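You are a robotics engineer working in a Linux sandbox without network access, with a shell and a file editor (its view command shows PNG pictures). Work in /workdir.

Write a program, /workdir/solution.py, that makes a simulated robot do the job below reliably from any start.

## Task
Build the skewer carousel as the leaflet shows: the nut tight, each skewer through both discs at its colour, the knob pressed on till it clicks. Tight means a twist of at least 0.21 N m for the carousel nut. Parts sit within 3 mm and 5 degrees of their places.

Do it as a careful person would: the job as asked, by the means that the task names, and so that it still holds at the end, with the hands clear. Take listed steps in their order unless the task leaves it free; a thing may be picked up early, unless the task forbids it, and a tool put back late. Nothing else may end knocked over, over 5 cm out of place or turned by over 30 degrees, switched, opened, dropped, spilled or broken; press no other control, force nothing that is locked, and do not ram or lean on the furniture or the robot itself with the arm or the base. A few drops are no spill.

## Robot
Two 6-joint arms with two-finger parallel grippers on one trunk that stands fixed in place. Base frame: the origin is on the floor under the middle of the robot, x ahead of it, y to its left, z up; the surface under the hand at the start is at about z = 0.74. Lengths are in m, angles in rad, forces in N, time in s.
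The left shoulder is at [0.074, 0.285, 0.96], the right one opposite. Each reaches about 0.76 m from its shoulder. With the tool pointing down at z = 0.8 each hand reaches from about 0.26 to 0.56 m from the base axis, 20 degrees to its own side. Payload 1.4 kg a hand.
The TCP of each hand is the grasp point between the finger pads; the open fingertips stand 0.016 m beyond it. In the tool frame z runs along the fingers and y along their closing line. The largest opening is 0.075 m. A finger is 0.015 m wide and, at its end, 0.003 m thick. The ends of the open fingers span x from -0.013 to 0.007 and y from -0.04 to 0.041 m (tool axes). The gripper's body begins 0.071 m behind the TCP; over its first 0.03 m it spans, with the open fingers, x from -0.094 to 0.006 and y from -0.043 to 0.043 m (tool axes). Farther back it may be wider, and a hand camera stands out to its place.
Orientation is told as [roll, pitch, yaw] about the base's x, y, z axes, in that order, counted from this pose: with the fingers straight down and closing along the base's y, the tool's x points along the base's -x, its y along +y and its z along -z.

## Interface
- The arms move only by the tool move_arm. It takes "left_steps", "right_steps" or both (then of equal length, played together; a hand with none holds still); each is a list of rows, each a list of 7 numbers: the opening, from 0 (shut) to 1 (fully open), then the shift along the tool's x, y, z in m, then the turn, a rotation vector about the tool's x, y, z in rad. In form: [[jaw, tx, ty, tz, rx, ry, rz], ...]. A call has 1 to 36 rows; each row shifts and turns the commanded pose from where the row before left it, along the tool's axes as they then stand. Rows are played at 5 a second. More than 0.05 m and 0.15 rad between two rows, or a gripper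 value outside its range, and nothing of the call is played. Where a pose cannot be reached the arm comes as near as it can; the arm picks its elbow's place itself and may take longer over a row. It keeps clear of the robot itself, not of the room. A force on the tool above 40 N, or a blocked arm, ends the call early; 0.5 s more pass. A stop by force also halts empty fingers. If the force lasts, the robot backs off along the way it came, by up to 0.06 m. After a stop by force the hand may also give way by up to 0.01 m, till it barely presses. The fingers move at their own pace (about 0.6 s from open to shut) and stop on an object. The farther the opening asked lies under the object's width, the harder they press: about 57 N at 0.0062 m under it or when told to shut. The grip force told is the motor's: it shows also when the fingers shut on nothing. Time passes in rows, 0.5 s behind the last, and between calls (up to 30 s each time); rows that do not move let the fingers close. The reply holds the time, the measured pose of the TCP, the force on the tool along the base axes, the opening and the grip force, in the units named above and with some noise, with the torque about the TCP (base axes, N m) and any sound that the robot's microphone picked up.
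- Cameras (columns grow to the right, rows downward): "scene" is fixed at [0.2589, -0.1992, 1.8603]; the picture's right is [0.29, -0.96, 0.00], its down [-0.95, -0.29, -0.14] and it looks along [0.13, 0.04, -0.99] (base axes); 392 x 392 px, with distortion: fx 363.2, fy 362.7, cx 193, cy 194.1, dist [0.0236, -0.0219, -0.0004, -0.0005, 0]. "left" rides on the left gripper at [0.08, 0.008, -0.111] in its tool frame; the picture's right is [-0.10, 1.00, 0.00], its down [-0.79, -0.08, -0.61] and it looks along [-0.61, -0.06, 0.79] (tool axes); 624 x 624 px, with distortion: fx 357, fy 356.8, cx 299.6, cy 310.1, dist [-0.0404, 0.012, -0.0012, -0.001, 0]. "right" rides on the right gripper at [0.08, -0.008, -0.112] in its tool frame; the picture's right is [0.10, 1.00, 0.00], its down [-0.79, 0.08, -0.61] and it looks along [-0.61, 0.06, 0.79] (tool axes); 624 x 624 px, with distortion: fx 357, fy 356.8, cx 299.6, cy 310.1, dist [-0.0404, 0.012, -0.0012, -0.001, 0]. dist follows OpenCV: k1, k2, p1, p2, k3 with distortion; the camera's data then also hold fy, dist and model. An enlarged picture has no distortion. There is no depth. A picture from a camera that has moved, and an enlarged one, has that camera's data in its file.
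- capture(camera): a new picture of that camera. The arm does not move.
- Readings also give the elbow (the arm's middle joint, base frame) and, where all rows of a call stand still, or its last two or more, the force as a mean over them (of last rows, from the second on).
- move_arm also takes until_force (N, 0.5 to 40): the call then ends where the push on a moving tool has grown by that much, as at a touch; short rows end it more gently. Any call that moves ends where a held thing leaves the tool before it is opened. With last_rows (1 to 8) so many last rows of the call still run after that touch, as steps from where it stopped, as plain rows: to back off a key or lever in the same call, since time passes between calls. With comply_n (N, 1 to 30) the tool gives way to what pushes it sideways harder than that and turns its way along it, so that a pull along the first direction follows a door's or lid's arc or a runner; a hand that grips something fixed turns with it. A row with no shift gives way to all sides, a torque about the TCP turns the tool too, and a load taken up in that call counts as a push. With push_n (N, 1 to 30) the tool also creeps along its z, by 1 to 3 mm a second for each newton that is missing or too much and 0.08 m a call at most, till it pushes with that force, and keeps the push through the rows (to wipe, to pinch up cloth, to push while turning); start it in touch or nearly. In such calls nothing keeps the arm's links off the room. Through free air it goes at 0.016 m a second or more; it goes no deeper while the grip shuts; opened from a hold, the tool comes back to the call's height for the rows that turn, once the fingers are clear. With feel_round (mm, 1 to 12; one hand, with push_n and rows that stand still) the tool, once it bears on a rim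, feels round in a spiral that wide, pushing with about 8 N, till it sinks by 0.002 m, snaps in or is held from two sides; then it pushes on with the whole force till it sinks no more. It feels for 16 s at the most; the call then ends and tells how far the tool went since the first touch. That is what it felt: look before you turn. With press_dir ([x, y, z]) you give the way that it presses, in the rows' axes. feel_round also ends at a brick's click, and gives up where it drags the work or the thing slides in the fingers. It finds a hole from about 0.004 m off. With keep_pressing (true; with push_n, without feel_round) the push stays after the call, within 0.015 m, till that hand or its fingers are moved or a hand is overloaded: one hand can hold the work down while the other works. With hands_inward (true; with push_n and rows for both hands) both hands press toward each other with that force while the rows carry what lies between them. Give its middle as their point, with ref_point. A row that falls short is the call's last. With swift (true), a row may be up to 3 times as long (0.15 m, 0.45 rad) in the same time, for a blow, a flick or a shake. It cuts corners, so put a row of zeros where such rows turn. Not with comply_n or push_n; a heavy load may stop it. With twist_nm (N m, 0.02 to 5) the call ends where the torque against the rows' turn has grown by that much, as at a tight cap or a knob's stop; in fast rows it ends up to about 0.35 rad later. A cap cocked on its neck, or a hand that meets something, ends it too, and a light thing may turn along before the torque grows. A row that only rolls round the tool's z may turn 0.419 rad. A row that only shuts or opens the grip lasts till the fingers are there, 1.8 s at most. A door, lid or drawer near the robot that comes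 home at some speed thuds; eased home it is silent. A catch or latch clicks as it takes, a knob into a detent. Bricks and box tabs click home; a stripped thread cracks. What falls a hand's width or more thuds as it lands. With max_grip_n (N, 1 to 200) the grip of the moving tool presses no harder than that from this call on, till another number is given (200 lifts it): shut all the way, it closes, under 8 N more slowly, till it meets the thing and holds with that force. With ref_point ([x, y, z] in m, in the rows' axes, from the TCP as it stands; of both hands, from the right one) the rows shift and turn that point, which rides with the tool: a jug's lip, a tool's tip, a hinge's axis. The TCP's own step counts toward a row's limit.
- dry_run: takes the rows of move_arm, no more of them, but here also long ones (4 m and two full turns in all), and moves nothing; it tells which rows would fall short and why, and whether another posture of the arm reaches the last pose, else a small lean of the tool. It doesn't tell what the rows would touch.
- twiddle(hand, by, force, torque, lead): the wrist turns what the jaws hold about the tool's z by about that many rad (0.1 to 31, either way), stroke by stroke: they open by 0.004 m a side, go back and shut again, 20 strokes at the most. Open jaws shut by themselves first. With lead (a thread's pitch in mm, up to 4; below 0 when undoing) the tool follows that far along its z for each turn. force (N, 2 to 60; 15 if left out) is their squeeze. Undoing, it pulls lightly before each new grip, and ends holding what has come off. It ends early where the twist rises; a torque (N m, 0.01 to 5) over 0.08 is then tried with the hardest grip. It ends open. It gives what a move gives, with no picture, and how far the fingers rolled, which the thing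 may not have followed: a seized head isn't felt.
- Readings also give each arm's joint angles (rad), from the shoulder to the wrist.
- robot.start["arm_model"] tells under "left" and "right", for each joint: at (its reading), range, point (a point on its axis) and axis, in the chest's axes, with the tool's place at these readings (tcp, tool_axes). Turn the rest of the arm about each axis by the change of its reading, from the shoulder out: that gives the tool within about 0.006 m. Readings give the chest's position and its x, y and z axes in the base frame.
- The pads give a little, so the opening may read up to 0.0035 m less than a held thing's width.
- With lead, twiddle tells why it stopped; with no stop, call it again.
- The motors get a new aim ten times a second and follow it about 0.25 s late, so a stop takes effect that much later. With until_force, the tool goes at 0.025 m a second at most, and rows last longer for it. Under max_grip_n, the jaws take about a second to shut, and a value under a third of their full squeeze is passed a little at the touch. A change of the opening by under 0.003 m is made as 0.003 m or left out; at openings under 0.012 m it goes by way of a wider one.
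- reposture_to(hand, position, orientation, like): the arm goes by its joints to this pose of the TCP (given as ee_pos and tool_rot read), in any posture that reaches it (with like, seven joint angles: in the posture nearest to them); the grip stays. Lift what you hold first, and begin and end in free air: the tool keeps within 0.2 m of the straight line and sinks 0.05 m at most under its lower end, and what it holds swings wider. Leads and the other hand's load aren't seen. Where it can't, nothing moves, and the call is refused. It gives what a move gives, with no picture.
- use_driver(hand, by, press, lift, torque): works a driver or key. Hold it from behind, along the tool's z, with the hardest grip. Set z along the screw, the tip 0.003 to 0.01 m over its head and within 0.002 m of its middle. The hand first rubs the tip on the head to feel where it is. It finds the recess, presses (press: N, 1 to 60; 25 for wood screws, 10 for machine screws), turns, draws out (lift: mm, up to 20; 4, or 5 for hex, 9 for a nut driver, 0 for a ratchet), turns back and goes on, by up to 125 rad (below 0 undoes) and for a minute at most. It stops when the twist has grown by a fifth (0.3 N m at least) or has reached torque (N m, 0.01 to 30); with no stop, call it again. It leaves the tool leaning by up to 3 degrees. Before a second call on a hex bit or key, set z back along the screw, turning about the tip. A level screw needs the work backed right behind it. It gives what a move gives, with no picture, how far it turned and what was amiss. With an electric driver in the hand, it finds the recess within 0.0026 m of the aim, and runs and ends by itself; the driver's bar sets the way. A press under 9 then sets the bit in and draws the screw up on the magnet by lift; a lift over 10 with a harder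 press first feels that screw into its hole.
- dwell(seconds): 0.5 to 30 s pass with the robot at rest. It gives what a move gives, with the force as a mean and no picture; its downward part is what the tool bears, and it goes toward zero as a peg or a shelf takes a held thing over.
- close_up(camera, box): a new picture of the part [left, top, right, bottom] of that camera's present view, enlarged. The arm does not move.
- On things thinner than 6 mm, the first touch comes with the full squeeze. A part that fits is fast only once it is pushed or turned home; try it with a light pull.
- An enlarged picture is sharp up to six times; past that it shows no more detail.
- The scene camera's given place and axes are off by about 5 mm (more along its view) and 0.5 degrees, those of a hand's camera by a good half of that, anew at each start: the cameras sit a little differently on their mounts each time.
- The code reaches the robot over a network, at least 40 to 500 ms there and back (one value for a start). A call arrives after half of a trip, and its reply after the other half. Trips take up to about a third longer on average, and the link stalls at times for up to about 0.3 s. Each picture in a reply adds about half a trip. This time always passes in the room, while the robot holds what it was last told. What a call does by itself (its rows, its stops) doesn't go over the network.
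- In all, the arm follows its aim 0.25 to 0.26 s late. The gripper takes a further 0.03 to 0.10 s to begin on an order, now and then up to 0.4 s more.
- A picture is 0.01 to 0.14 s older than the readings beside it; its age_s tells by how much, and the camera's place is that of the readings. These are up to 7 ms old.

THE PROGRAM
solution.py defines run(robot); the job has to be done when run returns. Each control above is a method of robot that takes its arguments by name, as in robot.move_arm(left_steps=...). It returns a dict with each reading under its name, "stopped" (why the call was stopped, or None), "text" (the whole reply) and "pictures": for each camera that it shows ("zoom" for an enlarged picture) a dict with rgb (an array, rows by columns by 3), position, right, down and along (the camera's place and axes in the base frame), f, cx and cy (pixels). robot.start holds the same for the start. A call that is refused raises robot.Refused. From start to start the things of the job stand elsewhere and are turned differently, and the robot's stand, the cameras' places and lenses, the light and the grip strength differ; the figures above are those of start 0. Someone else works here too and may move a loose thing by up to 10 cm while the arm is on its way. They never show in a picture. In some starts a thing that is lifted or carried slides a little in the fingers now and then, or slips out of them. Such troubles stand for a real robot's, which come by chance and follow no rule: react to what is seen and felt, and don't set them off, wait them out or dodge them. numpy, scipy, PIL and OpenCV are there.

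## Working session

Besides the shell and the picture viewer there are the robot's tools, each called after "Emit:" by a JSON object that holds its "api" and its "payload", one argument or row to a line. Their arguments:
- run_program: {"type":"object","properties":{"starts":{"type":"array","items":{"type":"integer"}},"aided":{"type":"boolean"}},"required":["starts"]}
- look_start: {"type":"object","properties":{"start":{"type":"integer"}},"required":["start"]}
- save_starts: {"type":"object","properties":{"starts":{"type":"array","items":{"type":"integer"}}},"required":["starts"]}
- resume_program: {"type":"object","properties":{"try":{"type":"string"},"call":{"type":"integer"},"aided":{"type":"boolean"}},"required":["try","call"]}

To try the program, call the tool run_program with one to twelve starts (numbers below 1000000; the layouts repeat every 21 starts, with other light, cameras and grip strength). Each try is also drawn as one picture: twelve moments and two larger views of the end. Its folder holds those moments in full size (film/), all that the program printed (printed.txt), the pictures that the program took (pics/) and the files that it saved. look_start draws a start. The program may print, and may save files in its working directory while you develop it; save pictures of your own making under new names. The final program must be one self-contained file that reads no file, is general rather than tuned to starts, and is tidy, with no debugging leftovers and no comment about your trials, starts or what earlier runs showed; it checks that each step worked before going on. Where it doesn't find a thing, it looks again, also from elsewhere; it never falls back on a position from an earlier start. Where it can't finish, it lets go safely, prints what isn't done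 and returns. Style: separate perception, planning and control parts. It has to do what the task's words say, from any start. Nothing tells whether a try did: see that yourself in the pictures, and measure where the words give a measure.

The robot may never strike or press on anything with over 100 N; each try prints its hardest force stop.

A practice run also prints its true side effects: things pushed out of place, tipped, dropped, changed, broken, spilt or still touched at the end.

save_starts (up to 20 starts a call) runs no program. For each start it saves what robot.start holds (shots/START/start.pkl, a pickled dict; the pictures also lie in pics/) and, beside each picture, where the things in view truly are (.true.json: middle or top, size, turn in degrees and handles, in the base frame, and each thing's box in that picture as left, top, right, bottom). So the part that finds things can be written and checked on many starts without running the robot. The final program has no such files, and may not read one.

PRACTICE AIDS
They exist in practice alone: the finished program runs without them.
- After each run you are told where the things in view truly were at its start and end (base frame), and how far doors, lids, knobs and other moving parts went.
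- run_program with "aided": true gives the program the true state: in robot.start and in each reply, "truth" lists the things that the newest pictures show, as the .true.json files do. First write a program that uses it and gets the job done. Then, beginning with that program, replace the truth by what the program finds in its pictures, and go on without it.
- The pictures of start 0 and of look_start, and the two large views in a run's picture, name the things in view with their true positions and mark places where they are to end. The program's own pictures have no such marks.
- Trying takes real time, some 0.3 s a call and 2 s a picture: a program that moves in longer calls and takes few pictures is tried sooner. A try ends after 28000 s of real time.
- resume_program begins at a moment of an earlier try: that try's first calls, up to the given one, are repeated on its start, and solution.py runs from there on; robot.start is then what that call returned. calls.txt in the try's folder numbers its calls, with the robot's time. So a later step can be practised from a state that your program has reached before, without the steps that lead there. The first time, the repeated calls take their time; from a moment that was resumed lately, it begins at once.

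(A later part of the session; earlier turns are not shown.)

View /workdir/pics/m.png

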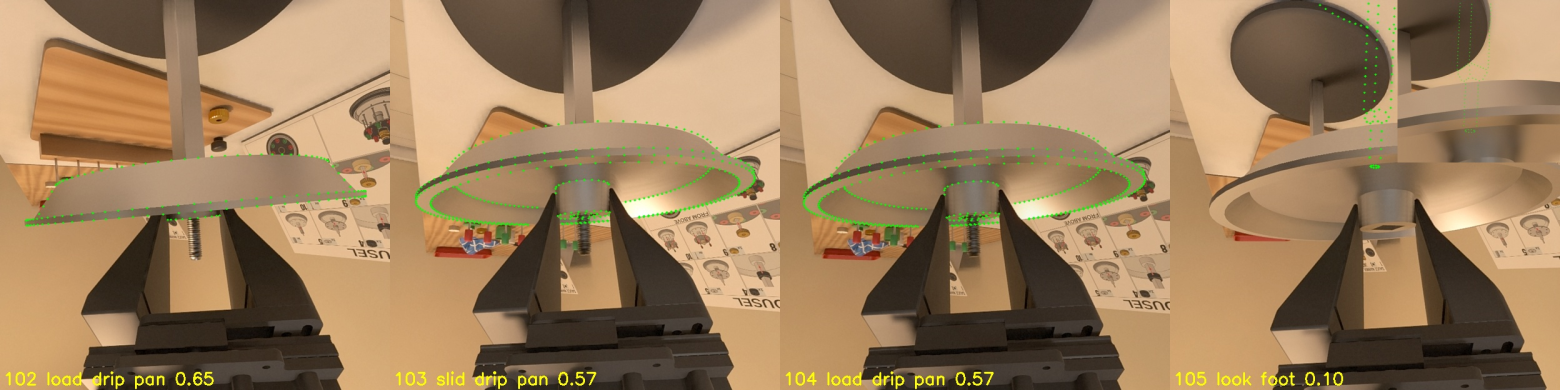

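```bash
cd /workdir && wc -l src/*.py && cat src/k_handling.py
```

```text
   133 src/a_geometry.py
    74 src/b_arm.py
   337 src/c_fit.py
   178 src/d_parts.py
   179 src/e_map.py
   152 src/f_search.py
   194 src/g_eyes.py
   428 src/h_plan.py
   187 src/i_hand.py
   171 src/j_scout.py
   433 src/k_handling.py
   180 src/l_job.py
  2646 total


# ======================================================================================
# Control: taking parts, passing them on and putting them in
# ======================================================================================

class Handling:
    """Moves parts with both hands, looking and feeling at each step.

    origin: where the held part came from. lost: a thing that was not seen where the map has it.
    """

    def __init__(self, world, eyes, hands):
        self.world, self.eyes, self.hands = world, eyes, hands
        self.origin = self.lost = None

    @property
    def holder(self):
        return next((hand for hand in self.hands if hand.load is not None), None)

    @property
    def clicked(self):
        """Whether a click was heard since the last part was brought over its place."""
        return any(sound in hand.heard for hand in self.hands for sound in ('snap', 'click'))

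    def sight(self, hand, thing, slack=6 * MM, detail=()):
        """The thing's pose as this hand sees it now."""
        if not self.eyes.look(hand, thing, slack, detail):
            self.lost = thing
            raise Trouble(f'the {thing.part.name} is not where it was')
        return self.world.as_seen(thing)

    def grip(self, hand, thing, grasp, in_air=False):
        """Closes a hand on a thing, and returns how the thing then sits in it."""
        def short_of(T, distance):
            return T @ grasp @ shift(z=-distance) if in_air else backed(T @ grasp, [distance])[0]

        hand.opening = jaw_room(thing.part)
        hand.travel(short_of(thing.T, HOVER), alone=not in_air)
        hand.glide(short_of(self.sight(hand, thing, 15 * MM), 25 * MM))
        seen = self.sight(hand, thing)
        hand.settle(short_of(seen, 20 * MM), within=MM)
        blocked = hand.sink(seen @ grasp, 11) > 3 * MM
        if not blocked:
            hand.settle(seen @ grasp, within=MM, tries=2)
            hold = inverse(hand.pose) @ seen
            hand.set_jaws(0)
            trace(hand, 'shut', seen @ grasp)  # DEBUG
        self.world.remove(thing)
        if blocked or not hand.grips(thing.part):
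            raise Trouble(f'the fingers missed the {thing.part.name}')
        middle = apply(hold, apply(grasp, PAD)[2] * UP)
        return pose(turn_onto(hold[:3, 2], hold[:3, 2] * [1, 0, 1]), middle * [1, 0, 1]) @ pose(p=-middle) @ hold

    def lift(self, hand, least=0.0):
        """Raises the held part straight up until it is clear of what it stands in, on or close beside."""
        heights = np.arange(0, 0.21, 0.005)
        points = apply(hand.pose @ hand.hold, np.vstack([hand.load.points, (0, 0, 0)]))
        near = self.world.distance(points + heights[:, None, None] * UP).min(1) < 12 * MM
        near &= hand.linkage.margin(hand.linkage.joints(raised(hand.pose, heights + 5 * MM))) > 0
        hand.glide(shift(z=max(least, heights[near].max(initial=0) + 5 * MM)) @ hand.pose, step=0.008)

    def pick_up(self, things, destination):
        """Takes one of the things, if possible with a hand and grasp that can also put it in."""
        for goal, strict in ((destination, True), (destination, False), (None, True), (None, False)):
            options = []
            for thing, hand in itertools.product(things, self.hands):
                if not options or min(option[1] for option in options) > 1.5:
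                    planner = hand.planner if strict else hand.planner.lenient()
                    options.append((*planner.pick(thing, goal), hand, thing))
            grasp, _, hand, thing = min(options, key=lambda option: option[1])
            if grasp is not None:
                break
        else:
            self.world.remove(things[0])
            raise Trouble(f'no hand can take the {destination.part.name}')
        print('pick', thing.part.name, hand.side, 'direct' if goal else 'HANDOVER', '' if strict else 'LENIENT', 'cost %.1f lean %.0f' % (_, math.atan2(-grasp[2, 0], -grasp[2, 2]) / DEG), 'at', thing.T[:3, 3] / MM, 'tilt %.0f' % (tilt_of(thing.T) / DEG))  # DEBUG
        try:
            hand.hold = self.grip(hand, thing, grasp)
        except Trouble:
            hand.planner.misses += [thing.T @ grasp] * (self.lost is None)
            raise
        hand.load, self.origin = thing.part, hand.pose @ hand.hold
        self.lift(hand, 0.03)
        self.eyes.look_at_load(hand)
        return hand

    def aim(self, hand, destination):
        """Chooses how to turn the held part for its place; tells whether the hand can put it there."""
        for planner in (hand.planner, hand.planner.lenient()):
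            costs = planner.placings(destination, inverse(hand.hold)[None])[0]
            if np.isfinite(costs.min()):
                hand.hold = hand.hold @ inverse(hand.load.turns[costs.argmin()])
                return True
        return False

    def hand_over(self, giver, destination):
        """Passes the held part to the other hand, in a grasp that suits its place."""
        taker, part = giver.partner, giver.load
        offer, grasp = taker.planner.meeting(giver.planner, part, giver.hold, destination)
        if offer is None and part.stem is not None:
            offer, grasp = taker.planner.meeting(giver.planner, part, giver.hold, None)
        if offer is None:
            self.put_down(giver)
            raise Trouble(f'the {part.name} needs another grasp')
        giver.travel(offer)
        self.eyes.look_at_load(giver)
        thing = Thing(part, giver.pose @ giver.hold)
        self.world.things.append(thing)
        giver.load = None
        try:
            hold = self.grip(taker, thing, grasp, in_air=True)
        finally:
            giver.load = part
            if thing in self.world.things:
                self.world.remove(thing)
        giver.let_go(jaw_room(part))
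        taker.load, taker.hold = part, hold
        giver.glide(giver.pose @ shift(z=-HOVER))
        giver.rest()
        self.eyes.look_at_load(taker)
        return taker

    def make_ready(self, hand, destination):
        """Passes the held part from hand to hand until one of them can put it in, and returns that one."""
        for _ in range(3):
            if self.aim(hand, destination):
                return hand
            hand = self.hand_over(hand, destination)
        raise Trouble(f'the {hand.load.name} sits badly in the fingers')

    def put_down(self, hand):
        """Sets the held part back where it came from, or on a free spot."""
        part = hand.load
        self.eyes.look_at_load(hand)
        tool = hand.planner.lenient().setting_down(part, hand.hold, self.origin)
        if tool is None:
            raise Trouble(f'there is no place for the {part.name}')
        hand.travel(shift(z=HOVER) @ tool)
        for offset in 2 * MM * Gate.OFFSETS[1:]:
            hand.settle(shift(*offset, HOVER - 10 * MM) @ tool, hand.hold[:3, 3])
            if hand.sink(shift(*offset) @ tool, 6) < 15 * MM:
                break
        else:
            raise Trouble(f'the {part.name} does not come down')
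        self.world.things.append(Thing(part, hand.pose @ hand.hold))
        hand.let_go(jaw_room(part))
        hand.glide(backed(hand.pose, [HOVER])[0])

    def line_up(self, hand, destination):
        """Looks how the place and the held part stand to each other."""
        destination.seen = self.sight(hand, destination.foot, 12 * MM, destination.detail) @ destination.place
        if not self.eyes.look_at_load(hand):
            raise Trouble(f'the {hand.load.name} is not seen in the fingers')
        if np.isinf(hand.planner.lenient().placings(destination, inverse(hand.hold)[None])[0, 0]):
            raise Trouble(f'the {hand.load.name} has slid in the fingers')

    def poise(self, hand, destination, height):
        """Brings the held part just above a height."""
        above = destination.tool(hand.hold, height + 5 * MM)
        if hand.pose[2, 3] > above[2, 3] + 4 * MM and hand.sink(above, 10, 5 * MM) > 6 * MM:
            raise Trouble(f'something is in the way of the {hand.load.name}')
        hand.settle(above, hand.hold[:3, 3])
        trace(hand, 'gate', above)  # DEBUG

    def gets_past(self, hand, destination, height, force):
        """Tells whether a push takes the held part well below a height."""
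        depth = min(14 * MM, height - hand.load.seat)
        short = hand.sink(destination.tool(hand.hold, height - depth), force, 2 * MM)
        if short >= depth / 2: print('BLOCKED at %.1f' % (destination.height(hand.pose @ hand.hold) / MM))  # DEBUG
        return short < depth / 2

    def pass_gate(self, hand, destination, gate):
        """Lowers the held part through a narrow point; where it is stopped, tries beside."""
        for k, offset in enumerate(gate.OFFSETS):
            if gate is destination.gates[0] and (k or not hand.load.square):
                self.poise(hand, destination, gate.height)
                self.line_up(hand, destination)
            hold, hand.hold = hand.hold, hand.hold @ gate.correction(hand.hold, offset)
            self.poise(hand, destination, gate.height)
            if self.gets_past(hand, destination, gate.height, 6):
                return
            hand.glide(destination.tool(hand.hold, gate.height + 5 * MM))
            hand.hold = hold
            self.world.loosen(destination.foot, None, 2 * MM, DEG)
        raise Trouble(f'the {hand.load.name} does not go in')

    def centre(self, hand, destination):
        """Finds the stud's middle by touching it with the four walls of the held part's hole."""
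        height = BAR_TOP + 13 * MM
        for axis in np.eye(3)[:2]:
            hand.settle(destination.tool(hand.hold, height), hand.hold[:3, 3], 1.2 * MM)
            shorts = []
            for way in (axis, -axis):
                aside = destination.seen[:3, :3] @ way * 8 * MM
                shorts.append(hand.sink(pose(p=aside) @ destination.tool(hand.hold, height), 3, 2 * MM))
                hand.relax()
            destination.seen = destination.seen @ pose(p=axis * (shorts[1] - shorts[0]) / 2)
            print('centre %.1f width %.1f' % ((shorts[1] - shorts[0]) / 2 / MM, 16 - sum(shorts) / MM))  # DEBUG

    def wriggle(self, hand, destination):
        """Turns the held part to and fro under a light push until it sinks, and keeps it turned so."""
        height = destination.height(hand.pose @ hand.hold)
        poses = [destination.tool(hand.hold, height - 4 * MM, k * 1.5 * DEG) for k in range(-4, 5)]
        commands = hand.commands(hand.linkage.joints(np.array(poses)))
        k, way = 4, 1 if hand.reading('ft_torque')[2] > 0 else -1
        for _ in range(18):
            if not 0 <= k + way < len(commands) or way * hand.reading('ft_torque')[2] < -0.25:
                way = -way
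            k += way
            stopped = hand.send([commands[k]])
            if stopped:
                raise Trouble(stopped)
            trace(hand, 'wriggle %d' % k, poses[4])  # DEBUG
            if destination.height(hand.pose @ hand.hold) < height - 2.5 * MM:
                break
        destination.seen = destination.seen @ pose(rot_z(difference(destination.seen, hand.pose @ hand.hold)[5]))

    def pass_bar_top(self, hand, destination):
        """Lowers the held part from the stud onto the square bar; where it is stopped, tries it turned.
        A wide part hides the stud and would be cocked by a push off its middle, so it is centred first."""
        wide = hand.load.flat
        for k, turn_by in enumerate(np.array([0, 0, 9, -18, 27, -36]) * DEG):
            destination.seen = destination.seen @ pose(rot_z(turn_by))
            if wide and k in (1, 2, 4):
                self.centre(hand, destination)
            seen = destination.seen
            self.poise(hand, destination, BAR_TOP)
            if self.gets_past(hand, destination, BAR_TOP, 8):
                return
            if k or not wide:
                self.wriggle(hand, destination)
                if self.gets_past(hand, destination, BAR_TOP, 8):
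                    return
            self.eyes.look_at_load(hand)
            hand.glide(destination.tool(hand.hold, BAR_TOP + 8 * MM))
            destination.seen = seen
        raise Trouble(f'the {hand.load.name} does not go on the bar')

    def lower(self, hand, destination):
        """Takes a part that is past the narrow points as far down as the hand can."""
        part, height = hand.load, hand.planner.release_height(destination, hand.hold)
        force, step = (10, 5 * MM) if part.square else (8, 3 * MM)
        for k in range(6):
            if k and part.square:
                if k % 2 == 0:
                    self.eyes.look_at_load(hand)
                self.wriggle(hand, destination)
            short = hand.sink(destination.tool(hand.hold, height), force, step)
            print('release at %.1f planned %.1f seat %.1f' % (destination.height(hand.pose @ hand.hold) / MM, height / MM, part.seat / MM))  # DEBUG
            if height + short < max(height, destination.home) + 5 * MM:
                return
        raise Trouble(f'the {part.name} sticks on its way down')

    def put_in(self, hand, destination):
        """Brings the held part over its place and down, and leaves it there."""
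        hand.travel(destination.foot.T @ destination.place @ shift(z=destination.hover) @ inverse(hand.hold))
        hand.heard = hand.partner.heard = ''
        self.line_up(hand, destination)
        try:
            for gate in destination.gates:
                self.pass_gate(hand, destination, gate)
            if hand.load.square:
                self.pass_bar_top(hand, destination)
            self.lower(hand, destination)
        finally:
            self.world.loosen(destination.foot, None, 2 * MM, 1.5 * DEG)
        self.leave(hand, jaw_room(hand.load))

    def press(self, foot, height):
        """Pushes down on the shaft's top with the shut fingertips, harder and harder, until it clicks."""
        tool, _, hand = min(((*hand.planner.pressing(foot.T @ shift(z=height)), hand) for hand in self.hands),
                            key=lambda option: option[1])
        if tool is None:
            raise Trouble('no hand can press there')
        print('press', hand.side, 'lean %.0f' % (math.atan2(-tool[2, 0], -tool[2, 2]) / DEG))  # DEBUG
        hand.opening = 0.0
        hand.travel(foot.T @ shift(z=height + 30 * MM) @ tool)
        touch = self.sight(hand, foot, 8 * MM) @ shift(z=height) @ tool
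        hand.settle(shift(z=5 * MM) @ touch, FINGERTIPS)
        hand.sink(touch, 6, 2 * MM)
        before = hand.reading('ft_force')[2]
        for _ in range(20):
            depth = touch[2, 3] - hand.pose[2, 3]
            if self.clicked or depth > 10 * MM or hand.reading('ft_force')[2] - before > 30:
                break
            if hand.slide(shift(z=-depth - 2.5 * MM) @ touch, step=1.3 * MM):
                break
            trace(hand, 'press', touch)  # DEBUG
        hand.relax()
        hand.glide(shift(z=30 * MM) @ touch)
        hand.set_jaws(0.03)
        self.world.loosen(foot, None, 2 * MM, DEG)

    def leave(self, hand, opening):
        """Opens the fingers and draws them back."""
        hand.let_go(opening)
        hand.glide(hand.pose @ RETREAT)

    def haul(self, foot, goal):
        """Slides the foot over the table by its shaft."""
        opening = 0.05 if foot.riders else 0.04
        grasp, _, hand = min(((*hand.planner.hauling(foot, goal, opening), hand) for hand in self.hands),
                             key=lambda option: option[1])
        if grasp is None:
            return
        print('haul', hand.side, foot.T[:2, 3] / MM, goal[:2, 3] / MM)  # DEBUG
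        hand.opening = opening
        hand.travel(foot.T @ grasp @ RETREAT)
        seen = self.sight(hand, foot, 12 * MM)
        hand.settle(seen @ grasp @ shift(z=-0.035), within=2 * MM)
        hand.glide(seen @ grasp)
        hand.settle(seen @ grasp, within=1.5 * MM, tries=2)
        hand.set_jaws(0)
        start = hand.pose
        try:
            if hand.reading('finger_gap') < 6 * MM:
                raise Trouble('the fingers missed the shaft')
            for way in np.linspace(0, (goal - seen)[:2, 3], 2 + int(gap(goal, seen) / 0.012))[1:]:
                hand.glide(shift(*way) @ start, step=0.006)
                trace(hand, 'haul', shift(*way) @ start)  # DEBUG
                if norm(hand.reading('ft_force')) > 28 or gap(hand.pose, shift(*way) @ start) > 0.035:
                    break
            hand.relax()
            hand.relax()
        finally:
            moved = hand.pose @ inverse(start)
            spot = apply(moved @ seen, grasp[2, 3] * UP)
            self.world.loosen(foot, upright([*spot[:2], TABLE], yaw_of(moved @ seen)), 5 * MM, 1.5 * DEG)
        self.leave(hand, opening)
        self.sight(hand, foot, 12 * MM, FOOT.detail)

    def come_free(self):
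        """Takes both hands off whatever they touch; a part that is still held stays in the fingers."""
        for hand in sorted(self.hands, key=lambda hand: hand.load is not None):
            hand.relax()
            if hand.load is not None and hand.grips(hand.load):
                self.lift(hand)
                continue
            if hand.load is not None:
                self.world.traces[hand.load] = hand.pose[:3, 3]
            if hand.load is not None or hand.opening == 0:
                hand.let_go(min(hand.reading('finger_gap') + 14 * MM, FULL_OPENING))
            if gap(hand.pose, hand.planner.rest()) > 0.03:
                ways = np.array([hand.pose @ RETREAT, backed(hand.pose, [0.04])[0], hand.pose])
                q = hand.linkage.joints(ways)
                ways, q = ways[hand.linkage.margin(q) > -0.02], q[hand.linkage.margin(q) > -0.02]
                room = hand.planner.beside(hand.partner.solids()).room(q, hand.opening)
                hand.slide(ways[np.minimum(room, 0.01).argmax()])

    def recover(self):
        """Comes free after a trouble. A lost thing leaves the map only once the load is carried clear of it."""
        try:
            self.come_free()
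            if self.lost is not None and self.holder is not None:
                self.holder.rest()
        finally:
            if self.lost in self.world.things:
                self.world.remove(self.lost)
            self.lost = None


class Screwing:
    """Runs the nut down its thread, stroke by stroke, and tightens it."""

    SEATED, TIGHT = 0.15, 0.3
    MOST_TURNS = 9

    def __init__(self, hand, axis, grasp, span, height):
        self.hand, self.axis, self.grasp, self.span, self.height = hand, axis, grasp, span, height
        self.idle = []

    def tool(self, angle, drop=0.0):
        return self.axis @ upright((self.height - drop) * UP, -angle) @ self.grasp

    def angle(self):
        """How far the hand has turned from the beginning of its stroke."""
        return self.span / 2 + wrap(yaw_of(self.tool(0) @ inverse(self.hand.pose)) - self.span / 2)

    def twist(self):
        """The torque about the shaft, less what the readings show while the nut runs free."""
        hand = self.hand
        lever = hand.pose[:3, 3] - self.axis[:3, 3]
        torque = hand.reading('ft_torque')[2] + np.cross(lever, hand.reading('ft_force'))[2]
        return torque - (np.median(self.idle) if self.idle else 0.0)

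    def turn(self, by, pace, **options):
        """Turns the held nut on; tells whether the twist ended that."""
        start = self.angle()
        angles = np.linspace(start, min(start + by, self.span), 2 + int(by / pace))[1:]
        poses = np.array([self.tool(a, (a - start) * PITCH / math.tau) for a in angles])
        stopped = self.hand.follow(self.hand.linkage.joints(poses), **options)
        if stopped and 'torque' not in stopped:
            raise Trouble(stopped)
        self.height = max(NUT.seat, self.height - (self.angle() - start) * PITCH / math.tau)
        trace(self.hand, 'turn %.0f h %.1f twist %.2f' % (self.angle() / DEG, self.height / MM, self.twist()), self.tool(self.angle()))  # DEBUG
        return bool(stopped)

    def take_hold(self):
        hand = self.hand
        hand.settle(self.tool(0, 0.5 * MM), within=1.2 * MM, tries=2)
        hand.set_jaws(0)
        if not hand.grips(NUT):
            raise Trouble('the fingers missed the nut')

    def swing_back(self):
        hand = self.hand
        hand.let_go(jaw_room(NUT))
        angles = np.linspace(self.angle(), 0, 2 + int(abs(self.angle()) / 0.13))[1:]
        stopped = hand.follow(hand.linkage.joints(np.array([self.tool(a) for a in angles])))
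        if stopped:
            raise Trouble(stopped)

    def run(self):
        """Returns the twist that the nut got; the hand still holds it then."""
        seated = False
        for _ in range(int(self.MOST_TURNS * math.tau / self.span)):
            self.take_hold()
            if not seated:
                pace = 0.13 if self.height > NUT.seat + 1.5 * MM else 0.07
                seated = self.turn(self.span, pace, twist_nm=self.SEATED)
                if not seated:
                    self.idle.append(self.twist() + (np.median(self.idle) if self.idle else 0.0))
            elif self.turn(min(self.span, 45 * DEG), 0.02, twist_nm=self.TIGHT):
                for _ in range(4):
                    if self.twist() < self.TIGHT:
                        self.turn(3 * DEG, 0.03)
                if self.twist() > self.TIGHT - 0.04:
                    return self.twist()
            else:
                seated = self.twist() > self.SEATED
            self.swing_back()
        raise Trouble('the nut does not get tight')
```

```bash
cd /workdir && cat src/i_hand.py && cat dev/exp_bar.py
```

```text
# ======================================================================================
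# Control: one hand
# ======================================================================================

class Trouble(Exception):
    """A step did not go as planned."""


class Hand:
    """Moves one arm to true poses, allowing for what its readings miss.

    command: the joint angles that the robot aims at. sure: whether these are known; a stop shifts them.
    """

    PLAY = 0.0025

    def __init__(self, robot, side, world):
        self.robot, self.side = robot, side
        self.calibration, self.planner = world.calibrations[side], Planner(world, side)
        self.linkage = self.calibration.linkage
        self.reply, self.sense = robot.start, np.zeros(6)
        self.command, self.sure = self.read_joints, True
        self.opening = min(self.reading('finger_gap'), FULL_OPENING)
        self.load = self.hold = self.partner = None
        self.heard = ''

    def reading(self, name):
        return self.reply[self.side + '_' + name]

    @property
    def read_joints(self):
        return self.linkage.joints(read_pose(self.reply, self.side))

    @property
    def joints(self):
        q = self.read_joints
        return q + self.calibration.correction(q, self.sense)

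    @property
    def pose(self):
        return self.linkage.tool(self.joints)

    @property
    def camera(self):
        return self.pose @ self.calibration.lens

    def solids(self):
        load = [] if self.load is None else [(self.load, self.pose @ self.hold)]
        return arm_solids(self.linkage, self.joints, self.reading('finger_gap')) + load

    def grips(self, part):
        return any(-3.5 * MM < self.reading('finger_gap') - width < 1.5 * MM for width in part.widths)

    def send(self, commands, **options):
        """Plays commanded joint angles as rows; tells why the robot stopped, if it did."""
        jaw = float(np.clip(self.opening / FULL_OPENING, 0, 1))
        dense, last = [], self.command
        for q in commands:
            d = difference(*self.linkage.tool(np.array([last, q])))
            dense += list(np.linspace(last, q, 2 + int(max(norm(d[:3]) / 0.045, norm(d[3:]) / 0.14)))[1:])
            last = q
        for first in range(0, len(dense), 36):
            path = np.array([self.command] + dense[first:first + 36])
            poses, before = self.linkage.tool(path), self.read_joints
            rows = [[jaw, *difference(a, b).tolist()] for a, b in zip(poses, poses[1:])]
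            self.reply = self.robot.move_arm(**{self.side + '_steps': rows}, **options)
            self.heard += str(self.reply.get('heard') or '')
            stopped = self.reply['stopped'] or ('out of reach' if 'hand out of reach' in self.reply['text'] else None)
            passed = [] if stopped else list(path[1:-1] + before - path[0])
            for step in np.diff([before] + passed + [self.read_joints], axis=0):
                self.sense = np.clip(self.sense + step / self.PLAY, -1, 1)
            self.command = self.read_joints if stopped else path[-1]
            if stopped:
                self.sure = False
                return stopped
        return None

    def reassure(self):
        """Tells the robot anew what to aim at, so that a long move ends where it should."""
        T = self.linkage.tool(self.command)
        angles = Rotation.from_matrix(T[:3, :3] @ FINGERS_DOWN).as_euler('xyz')
        try:
            self.reply = self.robot.reposture_to(hand=self.side, position=T[:3, 3].tolist(),
                                                 orientation=angles.tolist(), like=self.reading('joint angles'))
            self.sure = not self.reply['stopped']
        except self.robot.Refused:
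            print('REPOSTURE REFUSED', sys.exc_info()[1])  # DEBUG
            self.sure = False

    def commands(self, path, keep=True):
        """What to command for a path of true joint angles. With keep, the present lead over the arm stays."""
        lead, sense, last, commands = self.command - self.read_joints, self.sense, self.joints, []
        for k, q in enumerate(path):
            sense, last = np.clip(sense + (q - last) / self.PLAY, -1, 1), q
            share = 1 if keep else 1 - (k + 1) / len(path)
            commands.append(q - self.calibration.correction(q, sense) + share * lead)
        return commands

    def follow(self, path, keep=True, **options):
        return self.send(self.commands(path, keep), **options)

    def slide(self, goal, step=0.012, **options):
        """Moves the tool along a straight line; tells why the robot stopped, if it did."""
        start = self.pose
        d = difference(start, goal)
        count = 1 + int(max(norm(d[:3]) / step, norm(d[3:]) / 0.08))
        path = self.linkage.joints(np.array([blend(start, goal, (k + 1) / count) for k in range(count)]))
        if self.linkage.margin(path).min() < -0.03:
            raise Trouble('out of reach')
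        return self.follow(path, **options)

    def glide(self, goal, **options):
        """A slide through free air."""
        stopped = self.slide(goal, **options)
        if stopped:
            raise Trouble(stopped)

    def sink(self, goal, force, step=4 * MM):
        """Slides to the goal or until something holds out against that force; tells how far it stays short.
        The joints' own friction can stop it too, so it goes on as long as that gets it on."""
        way = unit(apply(goal, PAD) - apply(self.pose, PAD))

        def short():
            return (apply(goal, PAD) - apply(self.pose, PAD)) @ way

        for k in range(7):
            before = short()
            stopped = self.slide(goal, step, until_force=force + 2 * min(k, 2))
            trace(self, 'sink', goal)  # DEBUG
            if stopped and 'as was asked' not in stopped:
                raise Trouble(stopped)
            if -way @ self.reading('ft_force') > force + 2:
                self.relax()
                break
            if short() < 1.5 * MM or (k and before - short() < 1.2 * MM):
                break
        return short()

    def rest(self):
        if gap(self.pose, self.planner.rest()) > 0.03:
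            self.travel(self.planner.rest(), alone=False)

    def travel(self, goal, alone=True):
        """Goes to a pose by a free route; with alone, the other hand first gets out of the way."""
        if alone:
            self.partner.rest()
        if not self.sure:
            self.reassure()
        q = self.linkage.joints(goal)
        load = None if self.load is None else apply(self.hold, self.load.points)
        opening = max(self.opening, self.reading('finger_gap'))
        planner = self.planner.beside(self.partner.solids())
        way = planner.route(self.joints, q, opening, load) if self.linkage.margin(q) > 0 else None
        if way is None:
            raise Trouble('no free route')
        path = []
        for a, b in zip(way, way[1:]):
            share = np.linspace(0, 1, 1 + len(self.planner.leg(a, b, 0.035 if load is None else 0.025)))[1:, None]
            path += list(a + (b - a) * (share + share ** 2 * (3 - 2 * share)) / 2)
        stopped = self.follow(path, keep=False)
        trace(self, 'travel', goal)  # DEBUG
        if stopped or gap(self.pose, goal) > 0.02:
            self.command, self.sure = self.read_joints, False
            raise Trouble(stopped or 'the arm fell short')

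    def settle(self, goal, point=PAD, within=0.8 * MM, tries=4):
        """Corrects the pose until a point of the tool frame is where the goal has it."""
        for k in range(tries):
            now = self.pose
            if norm(apply(now, point) - apply(goal, point)) < within and norm(difference(now, goal)[3:]) < 0.01:
                return
            self.glide(blend(now, goal, 0.7 if k else 1.0))

    def set_jaws(self, opening, **options):
        self.opening = opening
        self.send([self.command] * 2, **options)

    def relax(self):
        """Lets the command go to where the arm is, so that nothing is pushed."""
        self.send([self.read_joints])

    def let_go(self, opening):
        self.relax()
        self.set_jaws(opening)
        self.load = None
def adopt(hand,d):
    d.seen = d.seen @ shift(*difference(d.seen, hand.pose @ hand.hold)[:2])
def s0(self,hand,d):
    for k, turn_by in enumerate(np.array([0, 0, 9, -18]) * DEG):
        d.seen = d.seen @ pose(rot_z(turn_by))
        if k in (1, 2): self.centre(hand, d)
        seen = d.seen
        self.poise(hand, d, BAR_TOP)
        if self.gets_past(hand, d, BAR_TOP, 8): return '%dp'%k
        if k:
            self.wriggle(hand, d)
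            if self.gets_past(hand, d, BAR_TOP, 8): return '%dw'%k
        self.eyes.look_at_load(hand)
        hand.glide(d.tool(hand.hold, BAR_TOP + 8 * MM))
        d.seen = seen
    return 'FAIL'
def s1(self,hand,d):
    for k, turn_by in enumerate(np.array([0, 0, 9, -18]) * DEG):
        d.seen = d.seen @ pose(rot_z(turn_by))
        self.poise(hand, d, BAR_TOP)
        if self.gets_past(hand, d, BAR_TOP, 8): return '%dp'%k
        hand.relax(); adopt(hand,d); seen = d.seen
        self.wriggle(hand, d)
        if self.gets_past(hand, d, BAR_TOP, 8): return '%dw'%k
        self.eyes.look_at_load(hand)
        hand.glide(d.tool(hand.hold, BAR_TOP + 8 * MM))
        d.seen = seen
    return 'FAIL'
def s2(self,hand,d):
    for k, turn_by in enumerate(np.array([0, 3.5, -7, 10.5, -14, 7]) * DEG):
        d.seen = d.seen @ pose(rot_z(turn_by))
        self.poise(hand, d, BAR_TOP)
        if self.gets_past(hand, d, BAR_TOP, 7): return '%dp'%k
        hand.relax(); adopt(hand,d)
        self.eyes.look_at_load(hand)
        hand.glide(d.tool(hand.hold, BAR_TOP + 6 * MM))
    return 'FAIL'
def experiment(job):
    h=job.handling; job.survey(); job.fetch_foot(); hand=None; rng=np.random.default_rng(int(job.foot.T[0,3]*1e6))
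    for trial in range(TRIALS):
        a=rng.uniform(0,6.28); e=(2.5*MM*math.cos(a),2.5*MM*math.sin(a),0); y=rng.choice([-1,1])*rng.uniform(3,5)*DEG
        for S in rng.permutation(STRATS):
            d=Destination(PAN,job.foot); r='?'; n=job.robot.n; h1=None
            try:
                if hand is None: hand=h.pick_up(job.choices(d),d); h.aim(hand,d); h0=hand.hold
                hand.travel(d.foot.T @ shift(z=d.hover) @ inverse(hand.hold)); h.line_up(hand,d)
                h.pass_gate(hand,d,d.gates[0]); d.seen=d.seen@upright(e,y); h1=hand.hold; n=job.robot.n
                r=S(h,hand,d)
            except Trouble as t: r='T:'+str(t)[:30]
            n=job.robot.n-n; job.world.loosen(job.foot,None,2*MM,1.5*DEG)
            try:
                h.eyes.look_at_load(hand); hand.relax(); h.lift(hand); h.eyes.look_at_load(hand)
                print('RESULT',trial,S.__name__,r,'calls',n,'swing %.1f'%(norm(difference(h1 if h1 is not None else hand.hold,hand.hold)[3:])/DEG),'e',np.array(e)*1000,'%.1f'%(y/DEG))
                if norm(difference(h0,hand.hold)[3:])>5*DEG: h.put_down(hand); hand=None
            except Trouble as t:
                print('RESULT',trial,S.__name__,r,'after:',t); h.recover()
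                if h.holder is None: return
def run(robot):
    job=Job(Counted(robot))
    try: experiment(job)
    except Exception: print(traceback.format_exc())
```

```bash
cd /workdir && cat src/l_job.py && cat src/d_parts.py
```

```text
# ======================================================================================
# The job
# ======================================================================================

class Job:
    """The leaflet's steps; each is checked, and tried again where it went wrong."""

    ATTEMPTS = 7

    def __init__(self, robot):
        self.robot, self.world = robot, Map(robot.start)
        self.hands = left, right = [Hand(robot, side, self.world) for side in ('left', 'right')]
        left.partner, right.partner = right, left
        self.foot = Thing(FOOT, level=TABLE)
        self.eyes = Eyes(robot, self.world)
        self.scout = Scout(self.world, self.eyes, self.hands, self.foot)
        self.handling = Handling(self.world, self.eyes, self.hands)
        self.destination, self.lower_yaw, self.done = None, 0.0, 0

    def steps(self):
        return ([('find the parts', self.survey)]
                + [(f'put the {part.name} on', self.install, part) for part in STACK + [NUT]]
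                + [('tighten the nut', self.tighten), ('find the holes', self.find_holes)]
                + [(f'put {part.name} {k + 1} in', self.install, part) for part in SKEWERS for k in range(4)]
                + [('put the knob on', self.install, KNOB), ('press the knob till it clicks', self.press_knob)])

    def survey(self):
        self.world.floor = BOARD + STUD_TOP
        for hand in self.hands:
            hand.rest()
            self.eyes.check_fingers(hand)
        self.scout.find([FOOT] + KIT)
        self.scout.need(FOOT)

    def fetch_foot(self):
        """Makes sure that the foot is in the map, and within easy reach of both arms."""
        self.scout.need(FOOT)
        if self.handling.holder is None:
            goal = handy_spot(self.world, self.foot, np.array([hand.linkage.base for hand in self.hands]))
            if goal is not None:
                self.handling.haul(self.foot, goal)

    def place_for(self, part):
        """The shaft; or, for a skewer, the farthest free hole of its colour."""
        if part not in SKEWERS:
            return np.eye(4)
        places = [skewer_place(hole, self.lower_yaw) for hole in range(SKEWERS.index(part), 8, 2)]
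        free = [P for P in places if all(norm((P - T)[:2, 3]) > 0.02 for _, T in self.foot.riders)]
        return max(free, key=lambda P: (self.foot.T @ P)[0, 3])

    def choices(self, destination):
        """The things to choose from for a place; only the one that is stuck there, if one is."""
        things, place = self.scout.need(destination.part), self.foot.T @ destination.place
        return [thing for thing in things if norm((thing.T - place)[:2, 3]) < 0.015] or things

    def inspect(self, part, place, rise, hand=None):
        """Where a part sits on the foot, as seen by this hand or else from two other sides; None if not there."""
        for bearing in ([None] if hand else []) + [-30 * DEG, 30 * DEG]:
            if bearing is not None:
                middle = apply(self.foot.T @ place, UP * (rise + part.shape.height) / 2)
                hand = self.scout.face(middle, bearing, distance=0.24)
            self.handling.sight(hand, self.foot, 8 * MM)
            T = self.eyes.look_at_rider(hand, self.foot, part, place, min(rise, 8 * MM) if bearing is None else rise)
            if T is not None:
                return T
        return None

    def confirm(self, destination, hand=None):
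        """Looks whether the part has gone to its place, and enters in the map where it is."""
        part, home, riders = destination.part, destination.home, self.foot.riders
        self.foot.set_riders(riders + [(part, destination.place @ shift(z=home))])
        try:
            T = self.inspect(part, destination.place @ shift(z=home), destination.entry - home, hand)
        finally:
            self.foot.set_riders(riders)
        destination.seen = None
        if T is None:
            raise Trouble(f'the {part.name} is not at its place')
        height = difference(destination.place, T)[2]
        if height > home + (4 if part.square else 8) * MM:
            self.world.things.append(Thing(part, self.foot.T @ T))
            raise Trouble(f'the {part.name} sits too high')
        self.foot.set_riders(riders + [(part, destination.place @ shift(z=height if part is NUT else home))])

    def install(self, part):
        handling, hand = self.handling, None
        self.fetch_foot()
        destination = self.destination = self.destination or Destination(part, self.foot, self.place_for(part))
        if handling.holder is not None or destination.seen is None:
            hand = handling.holder or handling.pick_up(self.choices(destination), destination)
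            hand = handling.make_ready(hand, destination)
            handling.put_in(hand, destination)
        self.confirm(destination, hand)
        self.destination = None

    def measure_nut(self, hand=None):
        """Finds how high the nut sits."""
        T = self.inspect(NUT, shift(z=NUT.seat), THREAD_TOP + 8 * MM - NUT.seat, hand)
        if T is None:
            raise Trouble('the nut is not seen on the shaft')
        self.foot.set_riders(self.foot.riders[:-1] + [(NUT, shift(z=T[2, 3]))])
        return T[2, 3]

    def tighten(self):
        self.fetch_foot()
        seat = self.foot.T @ shift(z=NUT.seat)
        grasp, span, cost, hand = min(((*hand.planner.sweep(seat), hand) for hand in self.hands), key=lambda o: o[2])
        if np.isinf(cost):
            raise Trouble('no hand can turn the nut')
        print('sweep', hand.side, 'span %.0f lean %.0f cost %.1f' % (span / DEG, math.atan2(-grasp[2, 0], -grasp[2, 2]) / DEG, cost))  # DEBUG
        hand.opening = jaw_room(NUT)
        hand.travel(seat @ pose(rot_z(-span / 2)) @ grasp @ RETREAT)
        seen = self.handling.sight(hand, self.foot, 8 * MM, FOOT.detail)
        T = self.eyes.look_at_rider(hand, self.foot, NUT, shift(z=NUT.seat), THREAD_TOP + 8 * MM - NUT.seat)
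        screwing = Screwing(hand, seen, grasp, span, (self.foot.riders[-1][1] if T is None else T)[2, 3])
        hand.settle(screwing.tool(span / 2) @ shift(z=-0.025), within=1.5 * MM)
        hand.glide(screwing.tool(span / 2))
        try:
            screwing.swing_back()
            twist = screwing.run()
        finally:
            self.foot.set_riders(self.foot.riders[:-1] + [(NUT, shift(z=screwing.height))])
            self.world.loosen(self.foot, None, 2 * MM, 3 * DEG)
        self.handling.leave(hand, jaw_room(NUT))
        if self.measure_nut(hand) > NUT.seat + 2.5 * MM:
            raise Trouble('the nut binds above its seat')
        print(f'The nut is tight: {twist:.2f} N m.')

    def find_holes(self):
        """Measures how the lower disc is turned against the upper one."""
        self.scout.need(FOOT)
        T = self.inspect(SILVER_DISC, shift(z=SILVER_DISC.seat), 0.0)
        self.lower_yaw = 0.0 if T is None else yaw_of(T)

    def press_knob(self):
        if not self.handling.clicked:
            self.fetch_foot()
            self.handling.press(self.foot, KNOB.seat + KNOB.shape.height)
        if not self.handling.clicked:
            raise Trouble('the knob does not click')

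    def attempt(self, name, step, *arguments):
        """Tells whether the step could be done."""
        for k in range(self.ATTEMPTS):
            try:
                if k:
                    self.handling.recover()
                if k in (3, 5) and self.handling.holder is not None:
                    self.destination.seen = None
                    self.handling.put_down(self.handling.holder)
                step(*arguments)
                return True
            except (Trouble, self.robot.Refused, ValueError) as trouble:
                print(f'Trouble at "{name}": {trouble}')
                failed(self)  # DEBUG
        return False

    def withdraw(self):
        """Sets down what is still held and takes both hands away."""
        if self.handling.holder is not None:
            self.handling.put_down(self.handling.holder)
        for hand in sorted(self.hands, key=lambda hand: -gap(hand.pose, hand.planner.rest())):
            hand.rest()

    def run(self):
        steps = self.steps()
        while self.done < len(steps) and self.attempt(*steps[self.done]):
            self.done += 1
            progress(self, steps[self.done - 1][0])  # DEBUG
        if self.done < len(steps):
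            self.attempt('come free', self.handling.come_free)
        self.attempt('withdraw', self.withdraw)
        left = [step[0] for step in steps[self.done:]]
        print('Not done: ' + '; '.join(left) if left else 'The carousel is built.')


def run(robot):
    Job(robot).run()


# ======================================================================================
# The things of the job (millimetres; origin under the middle, square holes along x and y)
# ======================================================================================

TABLE = 0.74
BOARD = TABLE + 8 * MM
HOLE_CIRCLE = 56 * MM
QUARTER = math.pi / 2


class Part:
    """rings: (inner radius, outer radius, bottom, top) of what it is made of. band: radius, bottom and top
    of the wall that the fingers take. seat: its height on the foot. detail: bottom and top of a slender
    stretch that is worth a picture of its own. turns: the poses in which it looks and fits the same.
    shown: as much of its shape as can be counted on to show where it stands. point: its sharp end alone.
    stem: a second band, for holding it while the other hand takes the first."""

    def __init__(self, name, material, shape, rings, band, seat=0.0, detail=(), reversible=False):
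        self.name, self.material, self.shape, self.seat = name, material, shape, seat * MM
        self.shown, self.point, self.stem = shape, None, None
        self.rings, self.band = np.array(rings) * MM, np.array(band) * MM
        self.square, self.flat = bool(shape.lines or shape.bar), shape.radius > 0.05
        self.middle = np.array([0, 0, shape.height / 2])
        self.points = np.vstack([ring(r, z, 4 + int(400 * r)) for inner, outer, low, high in self.rings
                                 for r in np.arange(outer, inner + 0.1 * outer, -0.025)
                                 for z in np.linspace(low, high, 2 + int((high - low) / 0.015))])
        _, radius, bottom, top = max(self.rings, key=lambda row: row[1])
        self.core = UP * (bottom + top) / 2
        self.flesh = np.vstack([ring(0.6 * radius, bottom + share * (top - bottom), 8) for share in (0.25, 0.75)])
        self.detail = np.array([p for z in detail for p in ring(12 * MM, z * MM, 4)])
        flips = [np.eye(4)] + [pose(rot_x(math.pi), 2 * self.middle)] * reversible
        self.turns = np.array([pose(rot_z(a * DEG)) @ flip for flip in flips
                               for a in range(0, 360, 90 if self.square else 15)])

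    @property
    def widths(self):
        """The openings at which the fingers can hold it."""
        return [2 * band[0] for band in (self.band, self.stem) if band is not None]

    def distance(self, points):
        """Distance of points, given in the part's frame, from its surface."""
        rho, z = np.hypot(points[..., 0], points[..., 1]), points[..., 2]
        return np.min([corner_distance(np.maximum(rho - outer, inner - rho if inner else -1),
                                       np.maximum(z - top, bottom - z))
                       for inner, outer, bottom, top in self.rings], 0)


def box(xs, ys, zs):
    return Block(list(itertools.product(xs, ys, zs)))


def slab(length, width, height):
    return box((-length / 2, length / 2), (-width / 2, width / 2), (0, height))


def corner_distance(a, b):
    return np.hypot(np.maximum(a, 0), np.maximum(b, 0)) + np.minimum(np.maximum(a, b), 0)


def square(z, half=7.0):
    corners = [(half, half, z), (-half, half, z), (-half, -half, z), (half, -half, z)]
    return [(corners[i], corners[i - 1]) for i in range(4)]


def eight_holes(z, radius):
    return [(x, y, z, radius) for x, y, _ in ring(HOLE_CIRCLE / MM, 0, 8)]


def sleeve(name, material, radius, height, seat):
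    shape = Shape([(0, 0, ''), (radius, 0, 'es'), (radius, height, 'e'), (0, height, '')],
                  square(height) + square(0))
    return Part(name, material, shape, [(0, radius, 0, height)], (radius, 0, height), seat, reversible=True)


def disc(name, material, spots, seat):
    shape = Shape([(0, 0, ''), (70, 0, 'e'), (70, 4, 'e'), (16, 4, 'es'), (16, 20, 'e'), (0, 20, '')],
                  square(20), spots)
    return Part(name, material, shape, [(0, 70, 0, 4), (0, 16, 0, 20)], (16, 4, 20), seat)


def skewer(colour):
    head = [(2, 99.6, ''), (6.6, 99.6, 'e'), (7.5, 100.5, 'cs'), (7.5, 120.2, 'c'), (5.7, 122, 'e'), (0, 122, '')]
    part = Part(colour + ' skewer', colour, Shape([(0, 0, ''), (0.9, 0, 'es'), (2, 5.7, 's')] + head),
                [(0, 2, 0, 100), (0, 7.5, 100, 122)], (7.5, 100, 122), 32.4, detail=(-8, 16))
    part.stem = np.array([2, 48, 72]) * MM
    part.shown = Shape([(0, 0, ''), (2, 0, ''), (2, 75, 's')] + head)
    part.point = Shape([(0, 0, ''), (0.9, 0, 'es'), (2, 5.7, 's'), (2, 8, ''), (0, 8, '')], rough=0.17)
    return part


FOOT = Part('foot', 'black',
            Shape([(0, 0, ''), (94, 0, 'e'), (94, 8, 'e'), (90, 12, 'c'), (6.4, 12, ''), (6.4, 153.2, ''),
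                   (3.8, 160, 's'), (3.8, 188.3, ''), (2.9, 189.8, 'e'), (0, 189.8, '')],
                  bar=[(6.75, 12), (6.75, 153.2), (4.1, 159.9)]),
            [(0, 94, 0, 12), (0, 8.5, 0, 158), (0, 4, 0, 190)], (6.75, 8, 153), detail=(135, 192))
PAN = Part('drip pan', 'steel',
           Shape([(0, 0, ''), (71, 0, 'es'), (79.5, 14, ''), (83, 14, 'e'), (83, 16, 'e'), (77.8, 16, 'e'),
                  (69, 3, 'e'), (16, 3, 'es'), (16, 20, 'e'), (0, 20, '')], square(20)),
           [(0, 72, 0, 3), (70, 83, 0, 16), (0, 16, 0, 20)], (16, 3, 20), 12)
SHORT_SPACER = sleeve('short spacer', 'black', 15, 16, 32)
SILVER_DISC = disc('silver disc', 'steel', eight_holes(4, 4.25), 48)
LONG_SPACER = sleeve('long spacer', 'steel', 14, 60, 68)
BLACK_DISC = disc('black disc', 'black', eight_holes(4.4, 3.0) + eight_holes(4.4, 11.6), 128)
COLLAR = sleeve('brass collar', 'brass', 18, 14, 148)
NUT = Part('nut', 'brass',
           Shape([(0, 0, ''), (9, 0, 'es'), (9, 3, ''), (14.1, 4.4, 'c'), (14.9, 5.2, 'cs'), (14.9, 13.8, 'c'),
                  (14.1, 15, 'e'), (0, 15, '')], spots=[(0, 0, 15, 4.33), (0, 0, 0, 4.33)], rough=0.45),
           [(0, 9, 0, 4), (0, 15, 4, 15)], (15, 2, 15), 162)
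KNOB = Part('knob', 'black',
            Shape([(0, 0, ''), (9.6, 0, 'es'), (9.6, 7.2, 'es'), (15.35, 10, 'cs'), (16, 11, 'cs'), (16, 21, 'cs'),
                   (14.5, 23.3, 'cs'), (11.7, 24, 'c'), (0, 24, '')], spots=[(0, 0, 0, 4.3)]),
            [(0, 9.6, 0, 10), (0, 16, 10, 24)], (16, 9, 23), 181)
SKEWERS = skewer('red'), skewer('green')
STACK = [PAN, SHORT_SPACER, SILVER_DISC, LONG_SPACER, BLACK_DISC, COLLAR]
LOOK_ALIKES = [(SHORT_SPACER, KNOB), (COLLAR, NUT)]
KIT = [PAN, SILVER_DISC, BLACK_DISC, *4 * SKEWERS, LONG_SPACER, SHORT_SPACER, KNOB, COLLAR, NUT]
STUD_TOP, BAR_TOP, THREAD_TOP, PITCH = FOOT.shape.height, 154 * MM, 169 * MM, 1.25 * MM
UPPER_HOLES, LOWER_HOLES = BLACK_DISC.seat + 4.4 * MM, SILVER_DISC.seat + 4 * MM
RACK_WIDTH, RACK_HEIGHT, RACK_END = 44 * MM, 42 * MM, 32 * MM


# ======================================================================================
# The hand's own shape (millimetres, tool frame)
# ======================================================================================

FULL_OPENING = 0.075
PAD, FINGERTIPS = np.array([(2, 0, 11), (3, 0, 16)]) * MM
FINGER_SECTIONS = np.array([(16, -7, 2.3), (-11.5, -25.2, 7.1), (-40, -44, 19), (-62, -58, 24)])
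FINGER_EDGE = 6.5
GRIPPER_BODY = box((-0.096, 0.008), (-0.045, 0.045), (-0.058, -0.101))
WRIST_AND_CAMERA = [box((-0.08, -0.008), (-0.036, 0.036), (-0.1, -0.2)),
                    box((-0.01, 0.106), (-0.026, 0.026), (-0.103, -0.14))]


def finger_shape(opening):
    """The edges of the fingers that the hand's camera sees."""
    g, x, lines = opening / 2 / MM, FINGER_EDGE, []
    for s in (1, -1):
        outer = [(x, s * (g + t), z) for z, _, t in FINGER_SECTIONS[:3]]
        inner = [(x, s * g, 16)] + [(back, s * g, z) for z, back, _ in FINGER_SECTIONS[:3:2]]
        lines += [(inner[0], outer[0]), *zip(outer, outer[1:]), *zip(inner, inner[1:])]
    shape = Shape([(0, 0, ''), (0.01, 0, '')], lines)
    shape.radius = 0.02
    return shape


def hand_blocks(opening):
    """The fingers and the gripper's body as solids."""
    g = opening / 2 / MM
    fingers = [[(x, s * y, z + 0.5) for z, back, t in FINGER_SECTIONS for x in (FINGER_EDGE + 0.5, back - 1)
                for y in (g - 0.2, g + t + 0.5)] for s in (1, -1)]
    return [Block(np.array(corners) * MM) for corners in fingers] + [GRIPPER_BODY]


def arm_solids(linkage, q, opening):
    """Hand and forearm as (solid, pose)."""
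    T, joints, _ = linkage.frames(q)
    corners = np.array(list(itertools.product((-0.035, 0.035), repeat=3)))
    links = [Block(np.vstack([a + corners, b + corners]) - T[:3, 3]) for a, b in zip(joints[2:4], joints[3:5])]
    hand = [(block, T) for block in hand_blocks(opening) + WRIST_AND_CAMERA]
    return hand + [(link, pose(p=T[:3, 3])) for link in links]


def hand_balls(opening):
    """Centres and radii of balls that fill the hand; those of the fingertips come first."""
    g, balls = opening / 2 / MM, []
    for z in (14.9, 10, 5, 0, -6, -13, -21, -30, -40, -52, -62):
        back, t = (np.interp(-z, -FINGER_SECTIONS[:, 0], FINGER_SECTIONS[:, i]) for i in (1, 2))
        r = min(t / 2, 7)
        for x in np.linspace(FINGER_EDGE - r, back + r, 2 + int((FINGER_EDGE - back) / (4 + 1.2 * r))):
            balls += [(x, s * y, z, r) for s in (1, -1) for y in {g + r, g + t - r}]
    balls += [(x, y, z, 8) for x in np.linspace(-87, -1, 7) for y in np.linspace(-36, 36, 6) for z in (-78, -96)]
    balls += [(-44, 0, z, 33) for z in (-115, -140)] + [(x, 0, -123, 12) for x in range(0, 80, 14)]
    balls += [(88, y, -121, 18) for y in (-8, 8)]
    balls = np.array(balls) * MM
    return balls[:, :3], balls[:, 3]
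```

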